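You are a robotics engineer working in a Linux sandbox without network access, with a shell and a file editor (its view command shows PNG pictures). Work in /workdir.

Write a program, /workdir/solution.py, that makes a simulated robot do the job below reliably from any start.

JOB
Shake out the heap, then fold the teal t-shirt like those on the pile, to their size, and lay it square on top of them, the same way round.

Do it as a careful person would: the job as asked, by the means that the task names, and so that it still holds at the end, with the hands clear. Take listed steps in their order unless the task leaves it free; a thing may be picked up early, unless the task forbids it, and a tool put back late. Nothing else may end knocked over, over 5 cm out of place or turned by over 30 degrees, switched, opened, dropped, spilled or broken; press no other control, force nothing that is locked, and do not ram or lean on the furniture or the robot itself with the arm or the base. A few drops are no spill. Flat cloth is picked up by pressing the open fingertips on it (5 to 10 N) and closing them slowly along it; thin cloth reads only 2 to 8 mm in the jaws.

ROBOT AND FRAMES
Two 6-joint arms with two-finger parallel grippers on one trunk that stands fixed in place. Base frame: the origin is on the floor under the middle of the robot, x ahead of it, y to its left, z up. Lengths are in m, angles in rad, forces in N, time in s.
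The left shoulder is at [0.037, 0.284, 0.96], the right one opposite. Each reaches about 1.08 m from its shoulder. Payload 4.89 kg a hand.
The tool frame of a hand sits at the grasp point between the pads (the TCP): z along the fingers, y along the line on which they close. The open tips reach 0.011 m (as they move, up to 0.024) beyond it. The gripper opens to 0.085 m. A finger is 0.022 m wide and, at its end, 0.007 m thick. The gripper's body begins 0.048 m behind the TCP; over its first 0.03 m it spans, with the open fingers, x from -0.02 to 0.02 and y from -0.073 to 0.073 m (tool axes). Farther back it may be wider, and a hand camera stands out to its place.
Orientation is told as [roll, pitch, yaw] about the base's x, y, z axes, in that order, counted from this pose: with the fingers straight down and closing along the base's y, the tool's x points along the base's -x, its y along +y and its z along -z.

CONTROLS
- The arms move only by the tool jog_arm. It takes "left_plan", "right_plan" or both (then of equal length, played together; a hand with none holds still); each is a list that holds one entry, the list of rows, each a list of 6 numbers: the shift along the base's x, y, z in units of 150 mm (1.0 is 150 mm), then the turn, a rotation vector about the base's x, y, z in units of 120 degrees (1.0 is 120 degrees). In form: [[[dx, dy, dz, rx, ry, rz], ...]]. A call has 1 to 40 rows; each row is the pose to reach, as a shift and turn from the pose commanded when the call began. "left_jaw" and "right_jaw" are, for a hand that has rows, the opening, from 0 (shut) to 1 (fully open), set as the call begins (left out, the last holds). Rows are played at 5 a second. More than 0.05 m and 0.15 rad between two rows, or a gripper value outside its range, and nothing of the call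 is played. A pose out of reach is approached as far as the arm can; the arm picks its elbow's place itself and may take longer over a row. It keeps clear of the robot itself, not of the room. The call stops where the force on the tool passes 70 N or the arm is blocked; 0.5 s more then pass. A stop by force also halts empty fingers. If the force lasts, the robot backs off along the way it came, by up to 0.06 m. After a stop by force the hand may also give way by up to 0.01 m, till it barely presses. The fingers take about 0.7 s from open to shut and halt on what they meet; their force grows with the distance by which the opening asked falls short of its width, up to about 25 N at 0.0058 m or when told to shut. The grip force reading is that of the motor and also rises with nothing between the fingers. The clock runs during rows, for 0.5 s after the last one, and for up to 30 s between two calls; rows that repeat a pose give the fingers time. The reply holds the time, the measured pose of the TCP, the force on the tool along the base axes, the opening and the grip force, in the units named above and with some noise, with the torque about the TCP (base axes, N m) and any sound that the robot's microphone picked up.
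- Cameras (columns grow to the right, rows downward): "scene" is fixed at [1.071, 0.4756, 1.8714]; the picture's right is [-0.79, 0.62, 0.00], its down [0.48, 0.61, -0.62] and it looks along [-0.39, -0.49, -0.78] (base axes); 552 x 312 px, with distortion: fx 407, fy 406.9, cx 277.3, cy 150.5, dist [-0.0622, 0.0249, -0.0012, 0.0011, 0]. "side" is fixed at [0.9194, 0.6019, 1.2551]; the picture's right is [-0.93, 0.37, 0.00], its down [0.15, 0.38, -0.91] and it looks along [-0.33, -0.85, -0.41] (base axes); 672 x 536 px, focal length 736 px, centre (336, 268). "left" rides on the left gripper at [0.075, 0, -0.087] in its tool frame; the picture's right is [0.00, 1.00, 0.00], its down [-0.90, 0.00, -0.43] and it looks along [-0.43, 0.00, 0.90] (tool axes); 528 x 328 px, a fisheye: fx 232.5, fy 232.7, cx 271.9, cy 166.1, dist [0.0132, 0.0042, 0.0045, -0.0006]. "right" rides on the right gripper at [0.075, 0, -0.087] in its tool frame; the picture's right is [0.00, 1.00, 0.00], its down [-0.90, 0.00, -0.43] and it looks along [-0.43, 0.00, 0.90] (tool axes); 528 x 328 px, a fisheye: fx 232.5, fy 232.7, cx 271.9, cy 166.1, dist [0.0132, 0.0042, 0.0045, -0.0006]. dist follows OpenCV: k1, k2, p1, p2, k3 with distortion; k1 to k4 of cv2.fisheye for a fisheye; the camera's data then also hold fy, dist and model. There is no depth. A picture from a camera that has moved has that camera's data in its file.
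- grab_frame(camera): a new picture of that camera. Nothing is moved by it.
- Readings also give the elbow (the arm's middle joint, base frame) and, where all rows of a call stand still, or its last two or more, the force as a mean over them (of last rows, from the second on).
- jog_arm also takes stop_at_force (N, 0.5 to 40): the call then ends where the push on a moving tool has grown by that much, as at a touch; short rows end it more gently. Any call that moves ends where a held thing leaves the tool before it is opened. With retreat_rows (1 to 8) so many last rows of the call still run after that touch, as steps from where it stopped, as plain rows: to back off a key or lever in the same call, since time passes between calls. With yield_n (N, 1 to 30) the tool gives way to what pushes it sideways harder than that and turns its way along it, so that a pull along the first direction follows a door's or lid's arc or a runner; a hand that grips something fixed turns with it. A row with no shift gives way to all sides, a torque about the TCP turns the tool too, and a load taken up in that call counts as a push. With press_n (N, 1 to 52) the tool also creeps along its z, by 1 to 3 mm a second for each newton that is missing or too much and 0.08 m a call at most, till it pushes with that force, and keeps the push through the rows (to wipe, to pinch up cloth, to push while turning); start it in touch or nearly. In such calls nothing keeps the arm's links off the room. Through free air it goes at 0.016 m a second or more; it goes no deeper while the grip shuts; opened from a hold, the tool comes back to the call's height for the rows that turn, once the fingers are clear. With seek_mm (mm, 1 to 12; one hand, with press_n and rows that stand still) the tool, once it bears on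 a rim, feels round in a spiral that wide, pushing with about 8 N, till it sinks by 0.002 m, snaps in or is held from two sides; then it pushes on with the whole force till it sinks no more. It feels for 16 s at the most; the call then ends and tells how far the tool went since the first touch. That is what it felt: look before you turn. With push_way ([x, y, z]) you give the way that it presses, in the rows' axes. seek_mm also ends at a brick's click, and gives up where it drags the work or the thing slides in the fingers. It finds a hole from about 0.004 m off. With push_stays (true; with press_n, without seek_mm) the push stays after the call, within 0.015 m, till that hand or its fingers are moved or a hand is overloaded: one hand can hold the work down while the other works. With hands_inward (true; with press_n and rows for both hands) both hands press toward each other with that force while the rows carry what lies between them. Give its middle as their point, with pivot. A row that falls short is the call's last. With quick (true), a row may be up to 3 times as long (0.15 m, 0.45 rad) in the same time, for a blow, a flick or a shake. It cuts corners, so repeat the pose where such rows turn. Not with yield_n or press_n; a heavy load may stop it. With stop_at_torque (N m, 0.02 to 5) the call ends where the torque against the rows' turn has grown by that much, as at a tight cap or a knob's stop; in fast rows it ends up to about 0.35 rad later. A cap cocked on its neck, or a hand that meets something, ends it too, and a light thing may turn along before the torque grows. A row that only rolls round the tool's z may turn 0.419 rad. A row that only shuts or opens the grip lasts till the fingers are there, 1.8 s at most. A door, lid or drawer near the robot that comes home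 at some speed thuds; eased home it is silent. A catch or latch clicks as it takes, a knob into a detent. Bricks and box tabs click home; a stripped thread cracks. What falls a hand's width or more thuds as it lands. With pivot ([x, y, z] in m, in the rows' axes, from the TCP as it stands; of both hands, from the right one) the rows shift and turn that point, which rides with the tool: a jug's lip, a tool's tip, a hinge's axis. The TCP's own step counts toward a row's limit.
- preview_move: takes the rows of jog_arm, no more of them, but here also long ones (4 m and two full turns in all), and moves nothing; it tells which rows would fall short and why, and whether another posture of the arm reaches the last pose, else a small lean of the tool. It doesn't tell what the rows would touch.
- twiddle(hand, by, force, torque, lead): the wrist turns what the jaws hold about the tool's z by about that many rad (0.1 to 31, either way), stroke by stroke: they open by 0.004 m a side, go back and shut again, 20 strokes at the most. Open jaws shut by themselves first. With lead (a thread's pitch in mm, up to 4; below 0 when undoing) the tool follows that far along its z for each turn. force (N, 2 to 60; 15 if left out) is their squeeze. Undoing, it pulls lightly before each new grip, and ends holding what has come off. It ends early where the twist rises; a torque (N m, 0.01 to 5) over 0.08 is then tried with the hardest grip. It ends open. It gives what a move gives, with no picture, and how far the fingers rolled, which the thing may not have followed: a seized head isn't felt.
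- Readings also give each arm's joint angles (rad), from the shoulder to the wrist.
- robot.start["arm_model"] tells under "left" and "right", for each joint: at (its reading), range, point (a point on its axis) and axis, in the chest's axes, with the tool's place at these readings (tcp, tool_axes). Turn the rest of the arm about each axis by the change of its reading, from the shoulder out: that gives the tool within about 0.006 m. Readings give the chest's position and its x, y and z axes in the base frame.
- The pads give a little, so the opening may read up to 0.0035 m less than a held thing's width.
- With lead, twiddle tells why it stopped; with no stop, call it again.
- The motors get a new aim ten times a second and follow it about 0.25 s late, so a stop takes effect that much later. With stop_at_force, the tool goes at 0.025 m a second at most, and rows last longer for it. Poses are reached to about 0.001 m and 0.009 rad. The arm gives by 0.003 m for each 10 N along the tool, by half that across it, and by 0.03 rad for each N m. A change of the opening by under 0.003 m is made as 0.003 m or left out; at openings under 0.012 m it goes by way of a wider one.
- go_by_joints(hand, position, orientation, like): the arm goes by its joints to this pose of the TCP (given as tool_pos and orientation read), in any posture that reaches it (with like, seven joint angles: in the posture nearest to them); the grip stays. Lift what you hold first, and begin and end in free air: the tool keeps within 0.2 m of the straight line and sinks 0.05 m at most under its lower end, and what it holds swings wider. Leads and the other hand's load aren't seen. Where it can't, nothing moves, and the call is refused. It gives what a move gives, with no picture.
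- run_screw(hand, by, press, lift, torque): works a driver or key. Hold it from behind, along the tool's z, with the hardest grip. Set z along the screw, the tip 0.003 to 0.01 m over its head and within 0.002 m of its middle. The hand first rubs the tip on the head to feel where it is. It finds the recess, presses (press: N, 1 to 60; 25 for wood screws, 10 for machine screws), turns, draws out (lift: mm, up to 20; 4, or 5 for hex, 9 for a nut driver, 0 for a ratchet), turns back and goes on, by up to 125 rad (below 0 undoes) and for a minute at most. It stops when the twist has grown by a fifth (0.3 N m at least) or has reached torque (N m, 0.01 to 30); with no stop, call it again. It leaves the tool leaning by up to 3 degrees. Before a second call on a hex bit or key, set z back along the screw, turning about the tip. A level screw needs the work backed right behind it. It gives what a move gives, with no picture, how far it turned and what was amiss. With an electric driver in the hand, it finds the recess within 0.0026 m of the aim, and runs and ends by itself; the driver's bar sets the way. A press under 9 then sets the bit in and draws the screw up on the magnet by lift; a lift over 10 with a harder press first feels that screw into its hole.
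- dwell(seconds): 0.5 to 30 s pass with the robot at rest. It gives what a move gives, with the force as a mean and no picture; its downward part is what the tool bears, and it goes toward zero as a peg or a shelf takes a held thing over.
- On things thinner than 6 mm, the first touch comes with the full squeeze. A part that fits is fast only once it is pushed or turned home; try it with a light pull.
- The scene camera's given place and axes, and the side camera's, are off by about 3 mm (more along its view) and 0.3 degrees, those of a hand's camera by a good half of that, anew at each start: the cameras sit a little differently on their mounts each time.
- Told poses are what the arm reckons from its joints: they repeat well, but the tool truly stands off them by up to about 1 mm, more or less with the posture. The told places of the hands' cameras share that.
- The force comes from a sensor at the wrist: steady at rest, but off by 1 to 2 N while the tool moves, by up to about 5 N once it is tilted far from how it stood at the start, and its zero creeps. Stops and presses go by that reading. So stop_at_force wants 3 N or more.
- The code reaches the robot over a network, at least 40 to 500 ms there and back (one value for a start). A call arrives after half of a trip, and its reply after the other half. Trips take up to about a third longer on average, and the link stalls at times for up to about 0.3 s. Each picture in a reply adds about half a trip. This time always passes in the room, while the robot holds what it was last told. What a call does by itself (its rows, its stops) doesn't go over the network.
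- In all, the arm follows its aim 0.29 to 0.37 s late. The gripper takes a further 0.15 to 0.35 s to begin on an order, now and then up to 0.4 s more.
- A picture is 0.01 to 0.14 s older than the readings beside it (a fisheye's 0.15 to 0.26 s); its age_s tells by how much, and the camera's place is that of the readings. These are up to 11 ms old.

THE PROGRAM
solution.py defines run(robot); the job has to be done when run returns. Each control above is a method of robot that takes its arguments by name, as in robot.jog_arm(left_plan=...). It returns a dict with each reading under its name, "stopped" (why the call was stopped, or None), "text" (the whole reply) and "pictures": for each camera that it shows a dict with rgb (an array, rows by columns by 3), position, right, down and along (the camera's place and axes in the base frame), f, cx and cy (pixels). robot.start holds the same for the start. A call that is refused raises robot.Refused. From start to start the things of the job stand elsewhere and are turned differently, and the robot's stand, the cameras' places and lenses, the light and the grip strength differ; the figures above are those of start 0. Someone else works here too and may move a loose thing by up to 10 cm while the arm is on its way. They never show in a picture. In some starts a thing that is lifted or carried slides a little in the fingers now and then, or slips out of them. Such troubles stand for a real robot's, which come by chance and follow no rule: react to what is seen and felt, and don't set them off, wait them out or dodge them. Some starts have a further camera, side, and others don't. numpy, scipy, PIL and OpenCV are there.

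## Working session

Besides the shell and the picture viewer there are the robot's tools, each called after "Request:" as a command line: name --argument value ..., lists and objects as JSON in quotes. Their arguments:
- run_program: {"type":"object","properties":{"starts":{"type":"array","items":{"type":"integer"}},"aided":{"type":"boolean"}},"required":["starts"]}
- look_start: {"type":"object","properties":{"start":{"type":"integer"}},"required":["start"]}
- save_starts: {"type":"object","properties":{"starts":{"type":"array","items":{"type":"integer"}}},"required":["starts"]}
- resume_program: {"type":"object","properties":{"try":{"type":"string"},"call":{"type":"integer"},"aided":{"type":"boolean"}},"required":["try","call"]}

Start 0 reads:
t: 0.0
left_tool_pos: [0.5759, 0.1962, 1.0388]
left_orientation: [0.0, -0.002, 0.0]
left_contact_force: [0.0, 0.0, 0.0]
left_torque: [0.0, 0.0, 0.0]
left_grip_width: 0.0851
left_finger_force: 0.1
left_joint angles: [0.169, 0.157, 0.0, 1.669, 1.827, 1.571, 0.169]
left_elbow: [0.1241, 0.4021, 1.3801]
right_tool_pos: [0.5744, -0.4089, 1.0412]
right_orientation: [0.0, 0.001, 0.002]
right_contact_force: [0.0, 0.0, 0.0]
right_torque: [0.0, 0.0, 0.0]
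right_grip_width: 0.0851
right_finger_force: 0.1
right_joint angles: [-0.243, 0.042, 0.0, 1.789, 1.833, 1.571, -0.244]
right_elbow: [0.0791, -0.4179, 1.3849]
chest position: [0.0002, 0.0001, 0.9599]
chest axes: [[1.0, 0.0, 0.0], [0.0, 1.0, 0.0], [0.0, 0.0, 1.0]]
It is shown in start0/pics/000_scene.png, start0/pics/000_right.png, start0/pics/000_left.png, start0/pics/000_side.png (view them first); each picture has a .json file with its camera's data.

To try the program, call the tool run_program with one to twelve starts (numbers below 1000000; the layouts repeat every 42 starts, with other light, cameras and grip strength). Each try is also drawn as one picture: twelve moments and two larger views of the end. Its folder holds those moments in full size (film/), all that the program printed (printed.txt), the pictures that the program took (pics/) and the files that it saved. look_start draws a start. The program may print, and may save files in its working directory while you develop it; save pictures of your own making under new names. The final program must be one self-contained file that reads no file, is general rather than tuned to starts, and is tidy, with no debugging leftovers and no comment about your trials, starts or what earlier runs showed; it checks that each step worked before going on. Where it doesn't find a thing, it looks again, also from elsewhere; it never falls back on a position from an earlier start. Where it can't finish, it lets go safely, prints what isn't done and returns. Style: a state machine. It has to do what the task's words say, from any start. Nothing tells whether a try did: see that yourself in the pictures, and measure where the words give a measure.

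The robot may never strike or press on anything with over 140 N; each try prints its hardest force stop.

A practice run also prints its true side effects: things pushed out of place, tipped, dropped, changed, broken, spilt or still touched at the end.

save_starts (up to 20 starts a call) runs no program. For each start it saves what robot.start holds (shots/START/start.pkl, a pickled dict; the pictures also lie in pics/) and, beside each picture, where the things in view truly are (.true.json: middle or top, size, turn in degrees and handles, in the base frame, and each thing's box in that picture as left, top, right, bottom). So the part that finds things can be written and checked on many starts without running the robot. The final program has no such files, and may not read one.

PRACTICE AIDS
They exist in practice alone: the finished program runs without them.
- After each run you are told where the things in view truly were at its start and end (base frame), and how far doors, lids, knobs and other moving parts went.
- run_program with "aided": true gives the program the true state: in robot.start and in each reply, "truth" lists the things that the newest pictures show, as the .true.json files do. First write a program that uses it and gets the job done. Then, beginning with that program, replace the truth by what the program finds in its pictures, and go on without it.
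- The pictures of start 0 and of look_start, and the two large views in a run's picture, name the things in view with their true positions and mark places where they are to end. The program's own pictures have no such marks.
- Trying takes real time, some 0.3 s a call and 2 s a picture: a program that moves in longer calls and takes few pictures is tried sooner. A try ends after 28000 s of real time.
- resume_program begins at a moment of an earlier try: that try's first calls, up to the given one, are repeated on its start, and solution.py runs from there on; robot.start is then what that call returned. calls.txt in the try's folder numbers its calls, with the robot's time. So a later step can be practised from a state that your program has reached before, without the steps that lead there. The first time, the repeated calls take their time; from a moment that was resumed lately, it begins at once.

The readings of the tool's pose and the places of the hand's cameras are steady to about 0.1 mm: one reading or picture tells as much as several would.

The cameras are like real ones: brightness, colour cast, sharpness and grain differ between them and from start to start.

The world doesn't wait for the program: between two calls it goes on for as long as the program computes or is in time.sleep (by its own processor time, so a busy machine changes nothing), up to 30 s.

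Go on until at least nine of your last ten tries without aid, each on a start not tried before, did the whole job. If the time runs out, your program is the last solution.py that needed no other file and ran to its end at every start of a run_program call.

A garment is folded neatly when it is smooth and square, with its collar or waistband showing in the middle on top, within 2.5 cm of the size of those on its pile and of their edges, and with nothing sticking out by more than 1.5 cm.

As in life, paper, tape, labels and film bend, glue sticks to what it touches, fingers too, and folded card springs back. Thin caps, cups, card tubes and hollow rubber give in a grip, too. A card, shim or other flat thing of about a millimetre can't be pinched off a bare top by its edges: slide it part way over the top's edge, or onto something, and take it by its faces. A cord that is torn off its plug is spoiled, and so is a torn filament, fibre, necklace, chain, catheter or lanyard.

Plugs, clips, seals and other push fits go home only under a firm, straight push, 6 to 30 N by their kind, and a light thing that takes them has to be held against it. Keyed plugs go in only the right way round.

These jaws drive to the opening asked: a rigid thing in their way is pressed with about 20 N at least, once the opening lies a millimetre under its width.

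```bash
cd /workdir; ls -laR . | head -50; cat start0/pics/*.json; nproc; free -g; python3 -c "import sys, numpy, scipy, cv2, PIL; print(sys.version, numpy.__version__, scipy.__version__, cv2.__version__, PIL.__version__)"
```

```text
.:
total 16
drwxr-xr-x  4 agent agent 4096 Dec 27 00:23 .
drwxr-xr-x 22 root  root  4096 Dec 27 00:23 ..
drwxr-xr-x  2 agent agent 4096 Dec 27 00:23 pics
drwxr-xr-x  3 agent agent 4096 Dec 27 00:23 start0

./pics:
total 8
drwxr-xr-x 2 agent agent 4096 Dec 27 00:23 .
drwxr-xr-x 4 agent agent 4096 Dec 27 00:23 ..

./start0:
total 12
drwxr-xr-x 3 agent agent 4096 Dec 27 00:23 .
drwxr-xr-x 4 agent agent 4096 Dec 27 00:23 ..
drwxr-xr-x 2 agent agent 4096 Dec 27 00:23 pics

./start0/pics:
total 1184
drwxr-xr-x 2 agent agent   4096 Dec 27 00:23 .
drwxr-xr-x 3 agent agent   4096 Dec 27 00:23 ..
-rw-r--r-- 1 agent agent    268 Jan  1  1970 000_left.json
-rw-r--r-- 1 agent agent 196515 Jan  1  1970 000_left.png
-rw-r--r-- 1 agent agent    268 Jan  1  1970 000_right.json
-rw-r--r-- 1 agent agent 219247 Jan  1  1970 000_right.png
-rw-r--r-- 1 agent agent    276 Jan  1  1970 000_scene.json
-rw-r--r-- 1 agent agent 244978 Jan  1  1970 000_scene.png
-rw-r--r-- 1 agent agent    197 Jan  1  1970 000_side.json
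-rw-r--r-- 1 agent agent 523074 Jan  1  1970 000_side.png
{"position": [0.501, 0.1959, 1.1249], "right": [0.0006, 1.0, 0.0016], "down": [0.902, -0.0013, 0.4319], "along": [0.4319, 0.0012, -0.902], "f": 232.5, "cx": 271.9, "cy": 166.1, "fy": 232.7, "dist": [0.0132, 0.0042, 0.0045, -0.0006], "model": "fisheye", "age_s": 0.249}{"position": [0.5003, -0.4082, 1.1297], "right": [-0.0016, 1.0, 0.0016], "down": [0.9028, 0.0007, 0.43], "along": [0.43, 0.0022, -0.9028], "f": 232.5, "cx": 271.9, "cy": 166.1, "fy": 232.7, "dist": [0.0132, 0.0042, 0.0045, -0.0006], "model": "fisheye", "age_s": 0.174}{"position": [1.071, 0.4756, 1.8714], "right": [-0.7857, 0.6185, 0.0], "down": [0.4832, 0.6138, -0.6243], "along": [-0.3862, -0.4906, -0.7812], "f": 407.0, "cx": 277.3, "cy": 150.5, "fy": 406.9, "dist": [-0.0622, 0.0249, -0.0012, 0.0011, 0], "model": "radial", "age_s": 0.057}{"position": [0.9194, 0.6019, 1.2551], "right": [-0.9305, 0.3663, 0.0], "down": [0.151, 0.3836, -0.9111], "along": [-0.3337, -0.8478, -0.4122], "f": 736.3, "cx": 336.0, "cy": 268.0, "age_s": 0.081}2
               total        used        free      shared  buff/cache   available
Mem:               3           0           3           0           0           3
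Swap:              0           0           0
3.13.15 (main, Aug  5 2026, 12:25:43) [GCC 15.3.0] 2.3.5 1.16.1 4.12.0 12.3.0
```

View /workdir/start0/pics/000_scene.png

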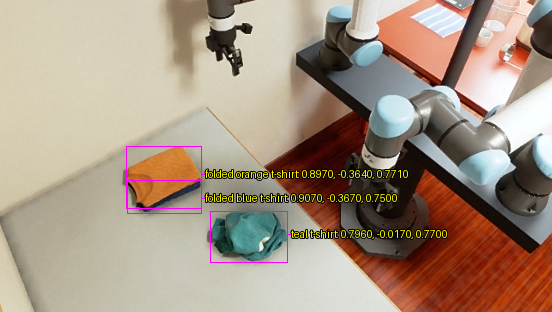

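View /workdir/start0/pics/000_side.png

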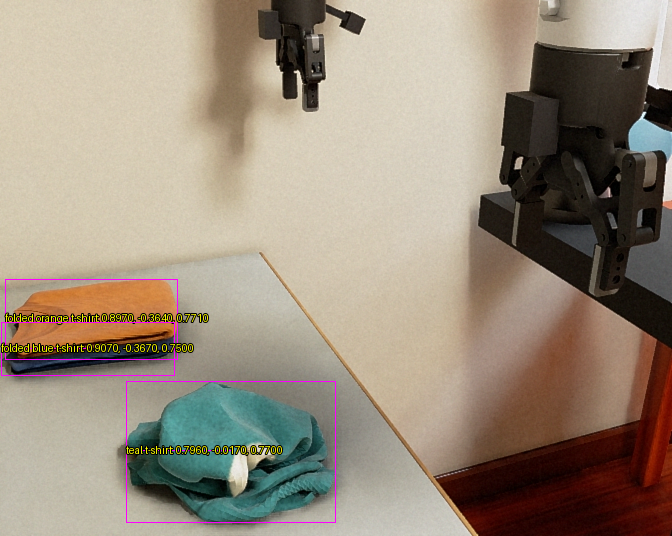

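View /workdir/start0/pics/000_left.png

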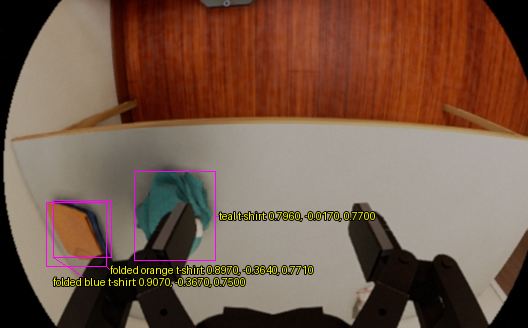

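View /workdir/start0/pics/000_right.png

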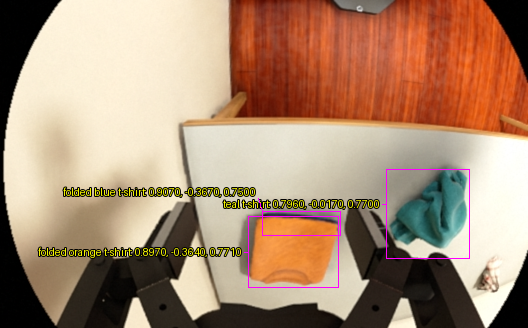

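Request:
save_starts --starts '[0,1,2,3,4,5,6,7,8,9,10,11,12,13,14,15,16,17,18,19]'

```text
shots/0: start.pkl, pics/000_scene.true.json, pics/000_right.true.json, pics/000_left.true.json, pics/000_side.true.json
shots/1: start.pkl, pics/000_scene.true.json, pics/000_right.true.json, pics/000_left.true.json, pics/000_side.true.json
shots/2: start.pkl, pics/000_scene.true.json, pics/000_right.true.json, pics/000_left.true.json, pics/000_side.true.json
shots/3: start.pkl, pics/000_scene.true.json, pics/000_right.true.json, pics/000_left.true.json, pics/000_side.true.json
shots/4: start.pkl, pics/000_scene.true.json, pics/000_right.true.json, pics/000_left.true.json, pics/000_side.true.json
shots/5: start.pkl, pics/000_scene.true.json, pics/000_right.true.json, pics/000_left.true.json, pics/000_side.true.json
shots/6: start.pkl, pics/000_scene.true.json, pics/000_right.true.json, pics/000_left.true.json, pics/000_side.true.json
shots/7: start.pkl, pics/000_scene.true.json, pics/000_right.true.json, pics/000_left.true.json, pics/000_side.true.json
shots/8: start.pkl, pics/000_scene.true.json, pics/000_right.true.json, pics/000_left.true.json, pics/000_side.true.json
shots/9: start.pkl, pics/000_scene.true.json, pics/000_right.true.json, pics/000_left.true.json, pics/000_side.true.json
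shots/10: start.pkl, pics/000_scene.true.json, pics/000_right.true.json, pics/000_left.true.json, pics/000_side.true.json
shots/11: start.pkl, pics/000_scene.true.json, pics/000_right.true.json, pics/000_left.true.json, pics/000_side.true.json
shots/12: start.pkl, pics/000_scene.true.json, pics/000_right.true.json, pics/000_left.true.json, pics/000_side.true.json
shots/13: start.pkl, pics/000_scene.true.json, pics/000_right.true.json, pics/000_left.true.json, pics/000_side.true.json
shots/14: start.pkl, pics/000_scene.true.json, pics/000_right.true.json, pics/000_left.true.json, pics/000_side.true.json
shots/15: start.pkl, pics/000_scene.true.json, pics/000_right.true.json, pics/000_left.true.json, pics/000_side.true.json
shots/16: start.pkl, pics/000_scene.true.json, pics/000_right.true.json, pics/000_left.true.json, pics/000_side.true.json
shots/17: start.pkl, pics/000_scene.true.json, pics/000_right.true.json, pics/000_left.true.json, pics/000_side.true.json
shots/18: start.pkl, pics/000_scene.true.json, pics/000_right.true.json, pics/000_left.true.json, pics/000_side.true.json
shots/19: start.pkl, pics/000_scene.true.json, pics/000_right.true.json, pics/000_left.true.json, pics/000_side.true.json
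```

```bash
cd /workdir; ls -R shots/0 shots/1; cat shots/0/pics/*.true.json; python3 -c "
import pickle
s=pickle.load(open('shots/0/start.pkl','rb'))
for k,v in s.items():
    if k=='pictures':
        for c,p in v.items(): print(c,{a:(b if a!='rgb' else b.shape) for a,b in p.items()})
    else: print(k,':',v)
"
```

```text
shots/0:
pics
start.pkl

shots/0/pics:
000_left.json
000_left.png
000_left.true.json
000_right.json
000_right.png
000_right.true.json
000_scene.json
000_scene.png
000_scene.true.json
000_side.json
000_side.png
000_side.true.json

shots/1:
pics
start.pkl

shots/1/pics:
000_left.json
000_left.png
000_left.true.json
000_right.json
000_right.png
000_right.true.json
000_scene.json
000_scene.png
000_scene.true.json
000_side.json
000_side.png
000_side.true.json
{"time_s": 0.0, "things": [{"name": "teal t-shirt", "centre": [0.796, -0.017, 0.77], "corners": [[0.688, -0.016, 0.751], [0.836, -0.131, 0.748], [0.892, -0.035, 0.743], [0.782, 0.072, 0.749]], "top_z": 0.838, "own_corners": [[0.725, -0.025, 0.742], [0.78, -0.019, 0.741], [0.832, -0.119, 0.741], [0.736, 0.058, 0.741]], "lies_open": 0.2, "neck": [0.883, -0.044, 0.744], "box": [134, 171, 215, 260]}, {"name": "folded orange t-shirt", "centre": [0.897, -0.364, 0.771], "size": [0.189, 0.229, 0.021], "yaw": -96.0, "tilt": 0, "foot_top_z": [0.761, 0.782], "box": [46, 202, 106, 266]}, {"name": "folded blue t-shirt", "centre": [0.907, -0.367, 0.75], "size": [0.189, 0.229, 0.021], "yaw": -99.0, "tilt": 0, "foot_top_z": [0.738, 0.762], "box": [53, 200, 111, 257]}]}{"time_s": 0.0, "things": [{"name": "teal t-shirt", "centre": [0.796, -0.017, 0.77], "corners": [[0.688, -0.016, 0.751], [0.836, -0.131, 0.748], [0.892, -0.035, 0.743], [0.782, 0.072, 0.749]], "top_z": 0.838, "own_corners": [[0.725, -0.025, 0.742], [0.78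, -0.019, 0.741], [0.832, -0.119, 0.741], [0.736, 0.058, 0.741]], "lies_open": 0.2, "neck": [0.883, -0.044, 0.744], "box": [386, 169, 469, 258]}, {"name": "folded orange t-shirt", "centre": [0.897, -0.364, 0.771], "size": [0.189, 0.229, 0.021], "yaw": -96.0, "tilt": 0, "foot_top_z": [0.761, 0.782], "box": [248, 216, 338, 287]}, {"name": "folded blue t-shirt", "centre": [0.907, -0.367, 0.75], "size": [0.189, 0.229, 0.021], "yaw": -99.0, "tilt": 0, "foot_top_z": [0.738, 0.762], "box": [262, 211, 340, 235]}]}{"time_s": 0.0, "things": [{"name": "teal t-shirt", "centre": [0.796, -0.017, 0.77], "corners": [[0.688, -0.016, 0.751], [0.836, -0.131, 0.748], [0.892, -0.035, 0.743], [0.782, 0.072, 0.749]], "top_z": 0.838, "own_corners": [[0.725, -0.025, 0.742], [0.78, -0.019, 0.741], [0.832, -0.119, 0.741], [0.736, 0.058, 0.741]], "lies_open": 0.2, "neck": [0.883, -0.044, 0.744], "box": [210, 211, 287, 262]}, {"name": "folded orange t-shirt", "centre": [0.897, -0.364, 0.771], "size": [0.189, 0.229, 0.021], "yaw": -96.0, "tilt": 0, "foot_top_z": [0.761, 0.782], "box": [126, 146, 201, 208]}, {"name": "folded blue t-shirt", "centre": [0.907, -0.367, 0.75], "size": [0.189, 0.229, 0.021], "yaw": -99.0, "tilt": 0, "foot_top_z": [0.738, 0.762], "box": [127, 180, 201, 213]}]}{"time_s": 0.0, "things": [{"name": "teal t-shirt", "centre": [0.796, -0.017, 0.77], "corners": [[0.688, -0.016, 0.751], [0.836, -0.131, 0.748], [0.892, -0.035, 0.743], [0.782, 0.072, 0.749]], "top_z": 0.838, "own_corners": [[0.725, -0.025, 0.742], [0.78, -0.019, 0.741], [0.832, -0.119, 0.741], [0.736, 0.058, 0.741]], "lies_open": 0.2, "neck": [0.883, -0.044, 0.744], "box": [126, 381, 335, 522]}, {"name": "folded orange t-shirt", "centre": [0.897, -0.364, 0.771], "size": [0.189, 0.229, 0.021], "yaw": -96.0, "tilt": 0, "foot_top_z":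 [0.761, 0.782], "box": [5, 279, 177, 359]}, {"name": "folded blue t-shirt", "centre": [0.907, -0.367, 0.75], "size": [0.189, 0.229, 0.021], "yaw": -99.0, "tilt": 0, "foot_top_z": [0.738, 0.762], "box": [1, 322, 174, 375]}]}stopped : None
text : t: 0.0
left_tool_pos: [0.5759, 0.1962, 1.0388]
left_orientation: [0.0, -0.002, 0.0]
left_contact_force: [0.0, 0.0, 0.0]
left_torque: [0.0, 0.0, 0.0]
left_grip_width: 0.0851
left_finger_force: 0.1
left_joint angles: [0.169, 0.157, 0.0, 1.669, 1.827, 1.571, 0.169]
left_elbow: [0.1241, 0.4021, 1.3801]
right_tool_pos: [0.5744, -0.4089, 1.0412]
right_orientation: [0.0, 0.001, 0.002]
right_contact_force: [0.0, 0.0, 0.0]
right_torque: [0.0, 0.0, 0.0]
right_grip_width: 0.0851
right_finger_force: 0.1
right_joint angles: [-0.243, 0.042, 0.0, 1.789, 1.833, 1.571, -0.244]
right_elbow: [0.0791, -0.4179, 1.3849]
chest position: [0.0002, 0.0001, 0.9599]
chest axes: [[1.0, 0.0, 0.0], [0.0, 1.0, 0.0], [0.0, 0.0, 1.0]]
t : 0.0
left_tool_pos : [0.5759, 0.1962, 1.0388]
left_orientation : [0.0, -0.002, 0.0]
left_contact_force : [0.0, 0.0, 0.0]
left_torque : [0.0, 0.0, 0.0]
left_grip_width : 0.0851
left_finger_force : 0.1
left_joint angles : [0.169, 0.157, 0.0, 1.669, 1.827, 1.571, 0.169]
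left_elbow : [0.1241, 0.4021, 1.3801]
right_tool_pos : [0.5744, -0.4089, 1.0412]
right_orientation : [0.0, 0.001, 0.002]
right_contact_force : [0.0, 0.0, 0.0]
right_torque : [0.0, 0.0, 0.0]
right_grip_width : 0.0851
right_finger_force : 0.1
right_joint angles : [-0.243, 0.042, 0.0, 1.789, 1.833, 1.571, -0.244]
right_elbow : [0.0791, -0.4179, 1.3849]
chest position : [0.0002, 0.0001, 0.9599]
chest axes : [[1.0, 0.0, 0.0], [0.0, 1.0, 0.0], [0.0, 0.0, 1.0]]
scene {'position': array([1.071 , 0.4756, 1.8714]), 'right': array([-0.7857,  0.6185,  0.    ]), 'down': array([ 0.4832,  0.6138, -0.6243]), 'along': array([-0.3862, -0.4906, -0.7812]), 'f': 407.0, 'cx': 277.3, 'cy': 150.5, 'fy': 406.9, 'dist': array([-0.0622,  0.0249, -0.0012,  0.0011,  0.    ]), 'model': 'radial', 'age_s': 0.057, 'rgb': (312, 552, 3)}
right {'position': array([ 0.5003, -0.4082,  1.1297]), 'right': array([-0.0016,  1.    ,  0.0016]), 'down': array([9.028e-01, 7.000e-04, 4.300e-01]), 'along': array([ 0.43  ,  0.0022, -0.9028]), 'f': 232.5, 'cx': 271.9, 'cy': 166.1, 'fy': 232.7, 'dist': array([ 0.0132,  0.0042,  0.0045, -0.0006]), 'model': 'fisheye', 'age_s': 0.174, 'rgb': (328, 528, 3)}
left {'position': array([0.501 , 0.1959, 1.1249]), 'right': array([6.0e-04, 1.0e+00, 1.6e-03]), 'down': array([ 0.902 , -0.0013,  0.4319]), 'along': array([ 0.4319,  0.0012, -0.902 ]), 'f': 232.5, 'cx': 271.9, 'cy': 166.1, 'fy': 232.7, 'dist': array([ 0.0132,  0.0042,  0.0045, -0.0006]), 'model': 'fisheye', 'age_s': 0.249, 'rgb': (328, 528, 3)}
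side {'position': array([0.9194, 0.6019, 1.2551]), 'right': array([-0.9305,  0.3663,  0.    ]), 'down': array([ 0.151 ,  0.3836, -0.9111]), 'along': array([-0.3337, -0.8478, -0.4122]), 'f': 736.3, 'cx': 336.0, 'cy': 268.0, 'age_s': 0.081, 'rgb': (536, 672, 3)}
arm_model : {'left': {'at': [0.16895, 0.15708, 0.0, 1.66906, 1.82771, 1.57149, 0.16912], 'range': [[-2.96706, 2.96706], [-1.65806, 1.95477], [0.0, 0.0], [0.03491, 2.86234], [-1.15192, 4.76475], [-2.96706, 2.96706], [-3.05433, 3.05433]], 'point': [[0.06, 0.42, 0.0], [0.0368, 0.284, 0.0], [0.0368, 0.284, 0.0], [0.1244, 0.4019, 0.4198], [0.4982, 0.3381, 0.3207], [0.4769, 0.2129, 0.3207], [0.5756, 0.1962, 0.2209]], 'axis': [[0.0, 0.0, -1.0], [0.1681, 0.9858, 0.0], [0.0, 0.0, 0.0], [0.1681, 0.9858, 0.0], [-0.1681, -0.9858, 0.0], [0.9858, -0.1681, 0.0016], [-0.0017, -0.0004, 1.0]], 'slides': [False, False, False, False, False, False, False], 'tcp': [0.5759, 0.1962, 0.0788], 'tool_axes': [[-1.0, -0.0003, -0.0017], [-0.0003, 1.0, 0.0004], [0.0017, 0.0004, -1.0]]}, 'right': {'at': [-0.24208, 0.04259, 0.0, 1.78966, 1.8319, 1.57027, -0.24452], 'range': [[-2.96706, 2.96706], [-1.65806, 1.95477], [0.0, 0.0], [0.03491, 2.86234], [-1.15192, 4.76475], [-2.96706, 2.96706], [-3.05433, 3.05433]], 'point': [[0.06, -0.42, 0.0], [0.0931, -0.286, 0.0], [0.0931, -0.286, 0.0], [0.0793, -0.4176, 0.4246], [0.4469, -0.5083, 0.3233], [0.4773, -0.385, 0.3233], [0.5744, -0.409, 0.2232]], 'axis': [[0.0, 0.0, 1.0], [0.2398, 0.9708, 0.0], [0.0, 0.0, 0.0], [0.2398, 0.9708, 0.0], [-0.2398, -0.9708, 0.0], [-0.9708, 0.2398, 0.0005], [-0.0003, 0.0006, -1.0]], 'slides': [False, False, False, False, False, False, False], 'tcp': [0.5743, -0.4089, 0.0812], 'tool_axes': [[-1.0, -0.0024, 0.0003], [-0.0024, 1.0, 0.0006], [-0.0003, 0.0006, -1.0]]}}
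```

Request:
save_starts --starts '[20,21,22,23,24,25,26,27,28,29,30,31,32,33,34,35,36,37,38,39]'

```text
shots/20: start.pkl, pics/000_scene.true.json, pics/000_right.true.json, pics/000_left.true.json, pics/000_side.true.json
shots/21: start.pkl, pics/000_scene.true.json, pics/000_right.true.json, pics/000_left.true.json, pics/000_side.true.json
shots/22: start.pkl, pics/000_scene.true.json, pics/000_right.true.json, pics/000_left.true.json, pics/000_side.true.json
shots/23: start.pkl, pics/000_scene.true.json, pics/000_right.true.json, pics/000_left.true.json, pics/000_side.true.json
shots/24: start.pkl, pics/000_scene.true.json, pics/000_right.true.json, pics/000_left.true.json, pics/000_side.true.json
shots/25: start.pkl, pics/000_scene.true.json, pics/000_right.true.json, pics/000_left.true.json, pics/000_side.true.json
shots/26: start.pkl, pics/000_scene.true.json, pics/000_right.true.json, pics/000_left.true.json, pics/000_side.true.json
shots/27: start.pkl, pics/000_scene.true.json, pics/000_right.true.json, pics/000_left.true.json, pics/000_side.true.json
shots/28: start.pkl, pics/000_scene.true.json, pics/000_right.true.json, pics/000_left.true.json, pics/000_side.true.json
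shots/29: start.pkl, pics/000_scene.true.json, pics/000_right.true.json, pics/000_left.true.json, pics/000_side.true.json
shots/30: start.pkl, pics/000_scene.true.json, pics/000_right.true.json, pics/000_left.true.json, pics/000_side.true.json
shots/31: start.pkl, pics/000_scene.true.json, pics/000_right.true.json, pics/000_left.true.json, pics/000_side.true.json
shots/32: start.pkl, pics/000_scene.true.json, pics/000_right.true.json, pics/000_left.true.json, pics/000_side.true.json
shots/33: start.pkl, pics/000_scene.true.json, pics/000_right.true.json, pics/000_left.true.json, pics/000_side.true.json
shots/34: start.pkl, pics/000_scene.true.json, pics/000_right.true.json, pics/000_left.true.json, pics/000_side.true.json
shots/35: start.pkl, pics/000_scene.true.json, pics/000_right.true.json, pics/000_left.true.json, pics/000_side.true.json
shots/36: start.pkl, pics/000_scene.true.json, pics/000_right.true.json, pics/000_left.true.json, pics/000_side.true.json
shots/37: start.pkl, pics/000_scene.true.json, pics/000_right.true.json, pics/000_left.true.json, pics/000_side.true.json
shots/38: start.pkl, pics/000_scene.true.json, pics/000_right.true.json, pics/000_left.true.json, pics/000_side.true.json
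shots/39: start.pkl, pics/000_scene.true.json, pics/000_right.true.json, pics/000_left.true.json, pics/000_side.true.json
```

Request:
save_starts --starts '[40,41,42,43,44,45]'

```text
shots/40: start.pkl, pics/000_scene.true.json, pics/000_right.true.json, pics/000_left.true.json, pics/000_side.true.json
shots/41: start.pkl, pics/000_scene.true.json, pics/000_right.true.json, pics/000_left.true.json, pics/000_side.true.json
shots/42: start.pkl, pics/000_scene.true.json, pics/000_right.true.json, pics/000_left.true.json, pics/000_side.true.json
shots/43: start.pkl, pics/000_scene.true.json, pics/000_right.true.json, pics/000_left.true.json, pics/000_side.true.json
shots/44: start.pkl, pics/000_scene.true.json, pics/000_right.true.json, pics/000_left.true.json, pics/000_side.true.json
shots/45: start.pkl, pics/000_scene.true.json, pics/000_right.true.json, pics/000_left.true.json, pics/000_side.true.json
```

```bash
cd /workdir; mkdir -p dev view; cat > dev/mont.py <<'E'
import pickle, json, numpy as np, cv2, sys
def mont(ims, cols, w=None):
    if w: ims=[cv2.resize(i,(w,int(i.shape[0]*w/i.shape[1])),interpolation=cv2.INTER_AREA) for i in ims]
    h=max(i.shape[0] for i in ims); W=max(i.shape[1] for i in ims)
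    rows=(len(ims)+cols-1)//cols
    out=np.zeros((rows*h,cols*W,3),np.uint8)
    for k,i in enumerate(ims):
        out[(k//cols)*h:(k//cols)*h+i.shape[0],(k%cols)*W:(k%cols)*W+i.shape[1]]=i
    return out
def lab(im,t):
    im=np.ascontiguousarray(im).copy(); cv2.putText(im,str(t),(5,22),0,0.7,(0,0,0),4); cv2.putText(im,str(t),(5,22),0,0.7,(255,255,0),2); return im
def save(p,im): cv2.imwrite(p,im[...,::-1])
E
python3 - <<'E'
import sys; sys.path.insert(0,'dev')
from mont import *
S=[pickle.load(open(f'shots/{i}/start.pkl','rb')) for i in range(46)]
for c in ['scene','right','left']:
    save(f'view/m_{c}0.png',mont([lab(s['pictures'][c]['rgb'],i) for i,s in enumerate(S)][:24],4,440))
    save(f'view/m_{c}1.png',mont([lab(s['pictures'][c]['rgb'],i) for i,s in enumerate(S)][24:],4,440))
for i,s in enumerate(S):
    th={}
    for c in s['pictures']:
        for t in json.load(open(f'shots/{i}/pics/000_{c}.true.json'))['things']: th[t['name']]=t
    print(i,list(s['pictures']),np.round(s['pictures']['scene']['position'],2),s['chest position'],s['left_tool_pos'],s['right_tool_pos'])
    for n,t in th.items(): print('    ',n,t['centre'],t.get('size'),t.get('yaw'),t.get('foot_top_z'),t.get('top_z'),t.get('lies_open'))
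E
```

```text
0 ['scene', 'right', 'left', 'side'] [1.07 0.48 1.87] [0.0002, 0.0001, 0.9599] [0.5759, 0.1962, 1.0388] [0.5744, -0.4089, 1.0412]
     teal t-shirt [0.796, -0.017, 0.77] None None None 0.838 0.2
     folded orange t-shirt [0.897, -0.364, 0.771] [0.189, 0.229, 0.021] -96.0 [0.761, 0.782] None None
     folded blue t-shirt [0.907, -0.367, 0.75] [0.189, 0.229, 0.021] -99.0 [0.738, 0.762] None None
1 ['scene', 'right', 'left', 'side'] [ 1.25 -0.16  1.42] [0.0, -0.0, 0.96] [0.5866, 0.1199, 1.0194] [0.4583, -0.3231, 1.0154]
     teal t-shirt [0.778, -0.043, 0.77] None None None 0.838 0.2
     folded orange t-shirt [0.819, -0.297, 0.771] [0.189, 0.229, 0.021] -119.0 [0.761, 0.782] None None
2 ['scene', 'right', 'left', 'side'] [1.15 0.23 1.49] [-0.0, -0.0001, 0.96] [0.6751, 0.1941, 1.0095] [0.4538, -0.3285, 1.0064]
     teal t-shirt [0.796, -0.017, 0.77] None None None 0.838 0.2
3 ['scene', 'right', 'left', 'side'] [1.21 0.25 1.31] [0.0001, 0.0, 0.9601] [0.5537, 0.0878, 1.0801] [0.4645, -0.315, 1.0484]
     teal t-shirt [0.778, -0.043, 0.77] None None None 0.838 0.2
4 ['scene', 'right', 'left', 'side'] [1.16 0.25 1.46] [0.0001, -0.0, 0.9601] [0.5869, 0.1314, 1.0821] [0.6971, -0.3707, 1.0087]
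     teal t-shirt [0.796, -0.017, 0.77] None None None 0.838 0.2
     folded orange t-shirt [0.861, -0.288, 0.771] [0.189, 0.229, 0.021] -55.0 [0.761, 0.782] None None
     folded blue t-shirt [0.865, -0.282, 0.75] [0.189, 0.229, 0.021] -58.0 [0.738, 0.762] None None
5 ['scene', 'right', 'left', 'side'] [1.04 0.34 1.45] [-0.0002, 0.0001, 0.9599] [0.614, 0.1375, 1.0041] [0.6496, -0.4075, 1.0483]
     teal t-shirt [0.796, -0.017, 0.77] None None None 0.838 0.2
     folded orange t-shirt [0.946, -0.296, 0.771] [0.189, 0.229, 0.021] -80.0 [0.761, 0.782] None None
     folded blue t-shirt [0.957, -0.284, 0.75] [0.189, 0.229, 0.021] -83.0 [0.738, 0.762] None None
6 ['scene', 'right', 'left', 'side'] [1.12 0.33 1.41] [0.0001, 0.0001, 0.9601] [0.5973, 0.1299, 1.0146] [0.4501, -0.3349, 1.0555]
     teal t-shirt [0.796, -0.017, 0.77] None None None 0.838 0.2
     folded orange t-shirt [0.742, -0.305, 0.771] [0.189, 0.229, 0.021] -89.0 [0.761, 0.782] None None
     folded blue t-shirt [0.752, -0.302, 0.75] [0.189, 0.229, 0.021] -92.0 [0.738, 0.762] None None
7 ['scene', 'right', 'left', 'side'] [0.99 0.54 1.31] [0.0001, 0.0001, 0.96] [0.5307, 0.1827, 1.0463] [0.6465, -0.3397, 1.0452]
     teal t-shirt [0.796, -0.017, 0.77] None None None 0.838 0.2
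     folded orange t-shirt [0.977, -0.318, 0.771] [0.189, 0.229, 0.021] -67.0 [0.761, 0.782] None None
     folded blue t-shirt [0.985, -0.311, 0.75] [0.189, 0.229, 0.021] -69.0 [0.738, 0.762] None None
8 ['scene', 'right', 'left', 'side'] [0.87 0.49 1.39] [-0.0, -0.0001, 0.96] [0.5516, 0.1027, 1.1109] [0.5942, -0.3949, 1.0827]
     teal t-shirt [0.778, -0.043, 0.77] None None None 0.838 0.2
     folded orange t-shirt [0.795, -0.299, 0.771] [0.189, 0.229, 0.021] -77.0 [0.761, 0.782] None None
     folded blue t-shirt [0.805, -0.287, 0.75] [0.189, 0.229, 0.021] -79.0 [0.738, 0.762] None None
9 ['scene', 'right', 'left', 'side'] [1.1  0.42 1.42] [-0.0001, -0.0, 0.9602] [0.5781, 0.1857, 1.0252] [0.5631, -0.3793, 1.0907]
     teal t-shirt [0.796, -0.017, 0.77] None None None 0.838 0.2
10 ['scene', 'right', 'left', 'side'] [1.2  0.35 1.34] [0.0002, -0.0002, 0.96] [0.5696, 0.1632, 1.0207] [0.6521, -0.407, 1.0064]
     teal t-shirt [0.796, -0.017, 0.77] None None None 0.838 0.2
     folded orange t-shirt [0.874, -0.294, 0.771] [0.189, 0.229, 0.021] -104.0 [0.761, 0.782] None None
     folded blue t-shirt [0.884, -0.294, 0.75] [0.189, 0.229, 0.021] -107.0 [0.738, 0.762] None None
11 ['scene', 'right', 'left', 'side'] [1.16 0.34 1.42] [0.0001, -0.0, 0.9601] [0.6121, 0.1595, 1.0631] [0.6082, -0.4128, 1.0437]
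     teal t-shirt [0.778, -0.043, 0.77] None None None 0.838 0.2
12 ['scene', 'right', 'left', 'side'] [0.97 0.42 1.39] [-0.0, 0.0002, 0.9598] [0.5539, 0.085, 1.0367] [0.5471, -0.3419, 1.0906]
     teal t-shirt [0.778, -0.042, 0.77] None None None 0.838 0.2
13 ['scene', 'right', 'left', 'side'] [ 1.27 -0.44  1.3 ] [0.0001, 0.0, 0.96] [0.5792, 0.1602, 1.0085] [0.5601, -0.3006, 1.084]
     teal t-shirt [0.778, -0.043, 0.77] None None None 0.838 0.2
14 ['scene', 'right', 'left', 'side'] [1.13 0.39 1.41] [-0.0, -0.0001, 0.9602] [0.5327, 0.1741, 1.007] [0.5668, -0.406, 1.1073]
     teal t-shirt [0.796, -0.017, 0.77] None None None 0.838 0.2
15 ['scene', 'right', 'left', 'side'] [1.17 0.33 1.44] [0.0001, -0.0001, 0.96] [0.5803, 0.1892, 1.1096] [0.5201, -0.2968, 1.1005]
     teal t-shirt [0.796, -0.017, 0.77] None None None 0.838 0.2
16 ['scene', 'right', 'left', 'side'] [0.93 0.36 1.51] [-0.0, -0.0001, 0.9599] [0.551, 0.1017, 1.0326] [0.4577, -0.3238, 1.0972]
     teal t-shirt [0.778, -0.042, 0.77] None None None 0.838 0.2
17 ['scene', 'right', 'left', 'side'] [ 0.93 -0.43  1.61] [-0.0001, 0.0002, 0.9598] [0.6138, 0.2201, 1.0399] [0.456, -0.3259, 1.062]
     teal t-shirt [0.796, -0.017, 0.77] None None None 0.838 0.2
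18 ['scene', 'right', 'left', 'side'] [0.93 0.49 1.81] [0.0, -0.0001, 0.9599] [0.5503, 0.1064, 1.0225] [0.6194, -0.3198, 1.0383]
     teal t-shirt [0.796, -0.017, 0.77] None None None 0.838 0.2
     folded orange t-shirt [0.857, -0.288, 0.771] [0.189, 0.229, 0.021] -114.0 [0.761, 0.782] None None
     folded blue t-shirt [0.866, -0.283, 0.75] [0.189, 0.229, 0.021] -117.0 [0.738, 0.762] None None
19 ['scene', 'right', 'left', 'side'] [0.93 0.35 1.49] [0.0, 0.0, 0.9601] [0.5494, 0.1119, 1.0134] [0.6238, -0.3708, 1.1112]
     teal t-shirt [0.796, -0.017, 0.77] None None None 0.838 0.2
     folded orange t-shirt [0.902, -0.367, 0.771] [0.189, 0.229, 0.021] -108.0 [0.761, 0.782] None None
20 ['scene', 'right', 'left', 'side'] [1.15 0.33 1.38] [-0.0, -0.0, 0.9601] [0.5507, 0.1057, 1.0926] [0.5544, -0.4053, 1.0095]
     teal t-shirt [0.796, -0.017, 0.77] None None None 0.838 0.2
     folded orange t-shirt [0.926, -0.358, 0.771] [0.189, 0.229, 0.021] -70.0 [0.761, 0.782] None None
21 ['scene', 'right', 'left', 'side'] [ 1.13 -0.3   1.54] [0.0001, -0.0, 0.96] [0.5459, 0.1279, 1.1109] [0.5299, -0.3097, 1.0058]
     teal t-shirt [0.778, -0.042, 0.77] None None None 0.838 0.2
     folded orange t-shirt [0.807, -0.34, 0.771] [0.189, 0.229, 0.021] -90.0 [0.761, 0.782] None None
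     folded blue t-shirt [0.817, -0.337, 0.75] [0.189, 0.229, 0.021] -93.0 [0.738, 0.762] None None
22 ['scene', 'right', 'left', 'side'] [ 1.16 -0.39  1.46] [0.0, -0.0, 0.96] [0.6868, 0.219, 1.0018] [0.5366, -0.3077, 1.0309]
     teal t-shirt [0.796, -0.017, 0.77] None None None 0.838 0.2
     folded orange t-shirt [0.847, -0.28, 0.771] [0.189, 0.229, 0.021] -101.0 [0.761, 0.782] None None
     folded blue t-shirt [0.857, -0.282, 0.75] [0.189, 0.229, 0.021] -104.0 [0.738, 0.762] None None
23 ['scene', 'right', 'left', 'side'] [0.93 0.29 1.59] [-0.0, -0.0, 0.9599] [0.537, 0.1617, 1.0527] [0.5353, -0.3619, 1.0692]
     teal t-shirt [0.778, -0.043, 0.77] None None None 0.838 0.2
24 ['scene', 'right', 'left', 'side'] [ 1.04 -0.47  1.51] [0.0001, -0.0001, 0.9599] [0.6199, 0.1235, 1.0733] [0.5463, -0.341, 1.0368]
     teal t-shirt [0.778, -0.043, 0.77] None None None 0.838 0.2
     folded orange t-shirt [0.824, -0.301, 0.771] [0.189, 0.229, 0.021] -97.0 [0.761, 0.782] None None
     folded blue t-shirt [0.834, -0.305, 0.75] [0.189, 0.229, 0.021] -100.0 [0.738, 0.762] None None
25 ['scene', 'right', 'left', 'side'] [ 1.1  -0.42  1.49] [0.0001, 0.0, 0.9599] [0.6187, 0.1225, 1.0288] [0.4638, -0.3146, 1.0544]
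     teal t-shirt [0.778, -0.043, 0.77] None None None 0.838 0.2
26 ['scene', 'right', 'left', 'side'] [ 1.16 -0.3   1.53] [-0.0, 0.0, 0.96] [0.5528, 0.0906, 1.0532] [0.6772, -0.3801, 1.0453]
     teal t-shirt [0.796, -0.017, 0.77] None None None 0.838 0.2
     folded orange t-shirt [0.825, -0.406, 0.771] [0.189, 0.229, 0.021] -70.0 [0.761, 0.782] None None
     folded blue t-shirt [0.833, -0.397, 0.75] [0.189, 0.229, 0.021] -72.0 [0.738, 0.762] None None
27 ['scene', 'right', 'left', 'side'] [1.25 0.28 1.35] [0.0001, -0.0001, 0.9602] [0.6373, 0.1835, 1.0384] [0.6892, -0.3403, 1.0303]
     teal t-shirt [0.778, -0.042, 0.77] None None None 0.838 0.2
     folded orange t-shirt [0.828, -0.281, 0.771] [0.189, 0.229, 0.021] -79.0 [0.761, 0.782] None None
     folded blue t-shirt [0.839, -0.269, 0.75] [0.189, 0.229, 0.021] -82.0 [0.738, 0.762] None None
28 ['scene', 'right', 'left', 'side'] [ 1.02 -0.4   1.59] [-0.0001, -0.0002, 0.96] [0.5492, 0.1091, 1.0697] [0.4504, -0.3333, 1.11]
     teal t-shirt [0.796, -0.017, 0.77] None None None 0.838 0.2
29 ['scene', 'right', 'left', 'side'] [0.98 0.76 1.65] [-0.0001, 0.0, 0.9601] [0.5379, 0.157, 1.1009] [0.5619, -0.2906, 1.0184]
     teal t-shirt [0.778, -0.043, 0.77] None None None 0.838 0.2
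     folded orange t-shirt [0.881, -0.36, 0.771] [0.189, 0.229, 0.021] -92.0 [0.761, 0.782] None None
     folded blue t-shirt [0.891, -0.36, 0.75] [0.189, 0.229, 0.021] -95.0 [0.738, 0.762] None None
30 ['scene', 'right', 'left', 'side'] [1.1  0.36 1.4 ] [-0.0001, -0.0001, 0.9599] [0.5452, 0.1299, 1.0299] [0.6072, -0.4222, 1.0781]
     teal t-shirt [0.796, -0.017, 0.77] None None None 0.838 0.2
31 ['scene', 'right', 'left', 'side'] [1.   0.43 1.46] [0.0001, 0.0001, 0.9601] [0.5268, 0.1911, 1.041] [0.4992, -0.3451, 1.0532]
     teal t-shirt [0.796, -0.017, 0.77] None None None 0.838 0.2
32 ['scene', 'right', 'left', 'side'] [0.76 0.43 1.5 ] [-0.0001, 0.0, 0.96] [0.5908, 0.1337, 1.0433] [0.5295, -0.3908, 1.0936]
     teal t-shirt [0.796, -0.017, 0.77] None None None 0.838 0.2
33 ['scene', 'right', 'left', 'side'] [0.99 0.45 1.45] [0.0001, -0.0, 0.9599] [0.5988, 0.1838, 1.0891] [0.6135, -0.3434, 1.0491]
     teal t-shirt [0.778, -0.042, 0.77] None None None 0.838 0.2
     folded orange t-shirt [0.773, -0.426, 0.771] [0.189, 0.229, 0.021] -90.0 [0.761, 0.782] None None
     folded blue t-shirt [0.783, -0.423, 0.75] [0.189, 0.229, 0.021] -92.0 [0.738, 0.762] None None
34 ['scene', 'right', 'left', 'side'] [0.92 0.4  1.4 ] [0.0001, 0.0003, 0.96] [0.5527, 0.092, 1.0197] [0.6257, -0.3263, 1.0078]
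     teal t-shirt [0.796, -0.017, 0.77] None None None 0.838 0.2
     folded orange t-shirt [0.904, -0.412, 0.771] [0.189, 0.229, 0.021] -98.0 [0.761, 0.782] None None
     folded blue t-shirt [0.914, -0.416, 0.75] [0.189, 0.229, 0.021] -101.0 [0.738, 0.762] None None
35 ['scene', 'right', 'left', 'side'] [1.06 0.3  1.5 ] [0.0, 0.0001, 0.96] [0.5406, 0.1484, 1.0865] [0.5454, -0.2689, 1.0596]
     teal t-shirt [0.796, -0.017, 0.77] None None None 0.838 0.2
36 ['scene', 'right', 'left', 'side'] [0.95 0.68 1.66] [-0.0001, -0.0001, 0.9601] [0.5527, 0.0911, 1.0424] [0.4507, -0.3332, 1.0361]
     teal t-shirt [0.778, -0.043, 0.77] None None None 0.838 0.2
     folded orange t-shirt [0.804, -0.288, 0.771] [0.189, 0.229, 0.021] -107.0 [0.761, 0.782] None None
37 ['scene', 'right', 'left', 'side'] [1.07 0.21 1.52] [0.0001, 0.0, 0.9601] [0.5452, 0.13, 1.0414] [0.4903, -0.2704, 1.0793]
     teal t-shirt [0.778, -0.043, 0.77] None None None 0.838 0.2
38 ['scene', 'right', 'left', 'side'] [ 1.05 -0.41  1.55] [-0.0001, -0.0001, 0.9601] [0.6714, 0.1473, 1.0045] [0.5752, -0.3732, 1.0072]
     teal t-shirt [0.796, -0.017, 0.77] None None None 0.838 0.2
     folded orange t-shirt [0.75, -0.392, 0.771] [0.189, 0.229, 0.021] -90.0 [0.761, 0.782] None None
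     folded blue t-shirt [0.76, -0.39, 0.75] [0.189, 0.229, 0.021] -93.0 [0.738, 0.762] None None
39 ['scene', 'right', 'left', 'side'] [1.1  0.24 1.5 ] [-0.0, 0.0001, 0.96] [0.5488, 0.1147, 1.0851] [0.6555, -0.4197, 1.1101]
     teal t-shirt [0.778, -0.043, 0.77] None None None 0.838 0.2
     folded orange t-shirt [0.771, -0.414, 0.771] [0.189, 0.229, 0.021] -84.0 [0.761, 0.782] None None
     folded blue t-shirt [0.783, -0.406, 0.75] [0.189, 0.229, 0.021] -87.0 [0.738, 0.762] None None
40 ['scene', 'right', 'left', 'side'] [0.89 0.56 1.8 ] [-0.0001, 0.0002, 0.9599] [0.5485, 0.1153, 1.0702] [0.474, -0.2987, 1.0224]
     teal t-shirt [0.796, -0.017, 0.77] None None None 0.838 0.2
41 ['scene', 'right', 'left', 'side'] [0.81 0.46 1.41] [0.0002, 0.0001, 0.9599] [0.5532, 0.0897, 1.0186] [0.5522, -0.3722, 1.0947]
     teal t-shirt [0.778, -0.042, 0.77] None None None 0.838 0.2
42 ['scene', 'right', 'left', 'side'] [ 1.11 -0.35  1.51] [0.0001, -0.0001, 0.9601] [0.5879, 0.0952, 1.0217] [0.6759, -0.3386, 1.0635]
     teal t-shirt [0.796, -0.017, 0.77] None None None 0.838 0.2
     folded orange t-shirt [0.897, -0.364, 0.771] [0.189, 0.229, 0.021] -96.0 [0.761, 0.782] None None
     folded blue t-shirt [0.907, -0.367, 0.75] [0.189, 0.229, 0.021] -99.0 [0.738, 0.762] None None
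43 ['scene', 'right', 'left', 'side'] [1.1  0.17 1.5 ] [0.0001, -0.0001, 0.9602] [0.5512, 0.1003, 1.0179] [0.7065, -0.3681, 1.0131]
     teal t-shirt [0.778, -0.042, 0.77] None None None 0.838 0.2
     folded orange t-shirt [0.819, -0.296, 0.771] [0.189, 0.229, 0.021] -118.0 [0.761, 0.782] None None
     folded blue t-shirt [0.828, -0.293, 0.75] [0.189, 0.229, 0.021] -121.0 [0.738, 0.762] None None
44 ['scene', 'right', 'left', 'side'] [1.03 0.2  1.54] [0.0001, 0.0, 0.9599] [0.5523, 0.0948, 1.0688] [0.6913, -0.3686, 1.0603]
     teal t-shirt [0.796, -0.017, 0.77] None None None 0.838 0.2
     folded orange t-shirt [0.905, -0.29, 0.771] [0.189, 0.229, 0.021] -99.0 [0.761, 0.782] None None
     folded blue t-shirt [0.915, -0.292, 0.75] [0.189, 0.229, 0.021] -102.0 [0.738, 0.762] None None
45 ['scene', 'right', 'left', 'side'] [1.04 0.32 1.45] [0.0001, -0.0, 0.9602] [0.5482, 0.1167, 1.0318] [0.6433, -0.405, 1.0245]
     teal t-shirt [0.778, -0.043, 0.77] None None None 0.838 0.2
     folded orange t-shirt [0.892, -0.287, 0.771] [0.189, 0.229, 0.021] -71.0 [0.761, 0.782] None None
     folded blue t-shirt [0.901, -0.277, 0.75] [0.189, 0.229, 0.021] -74.0 [0.738, 0.762] None None
```

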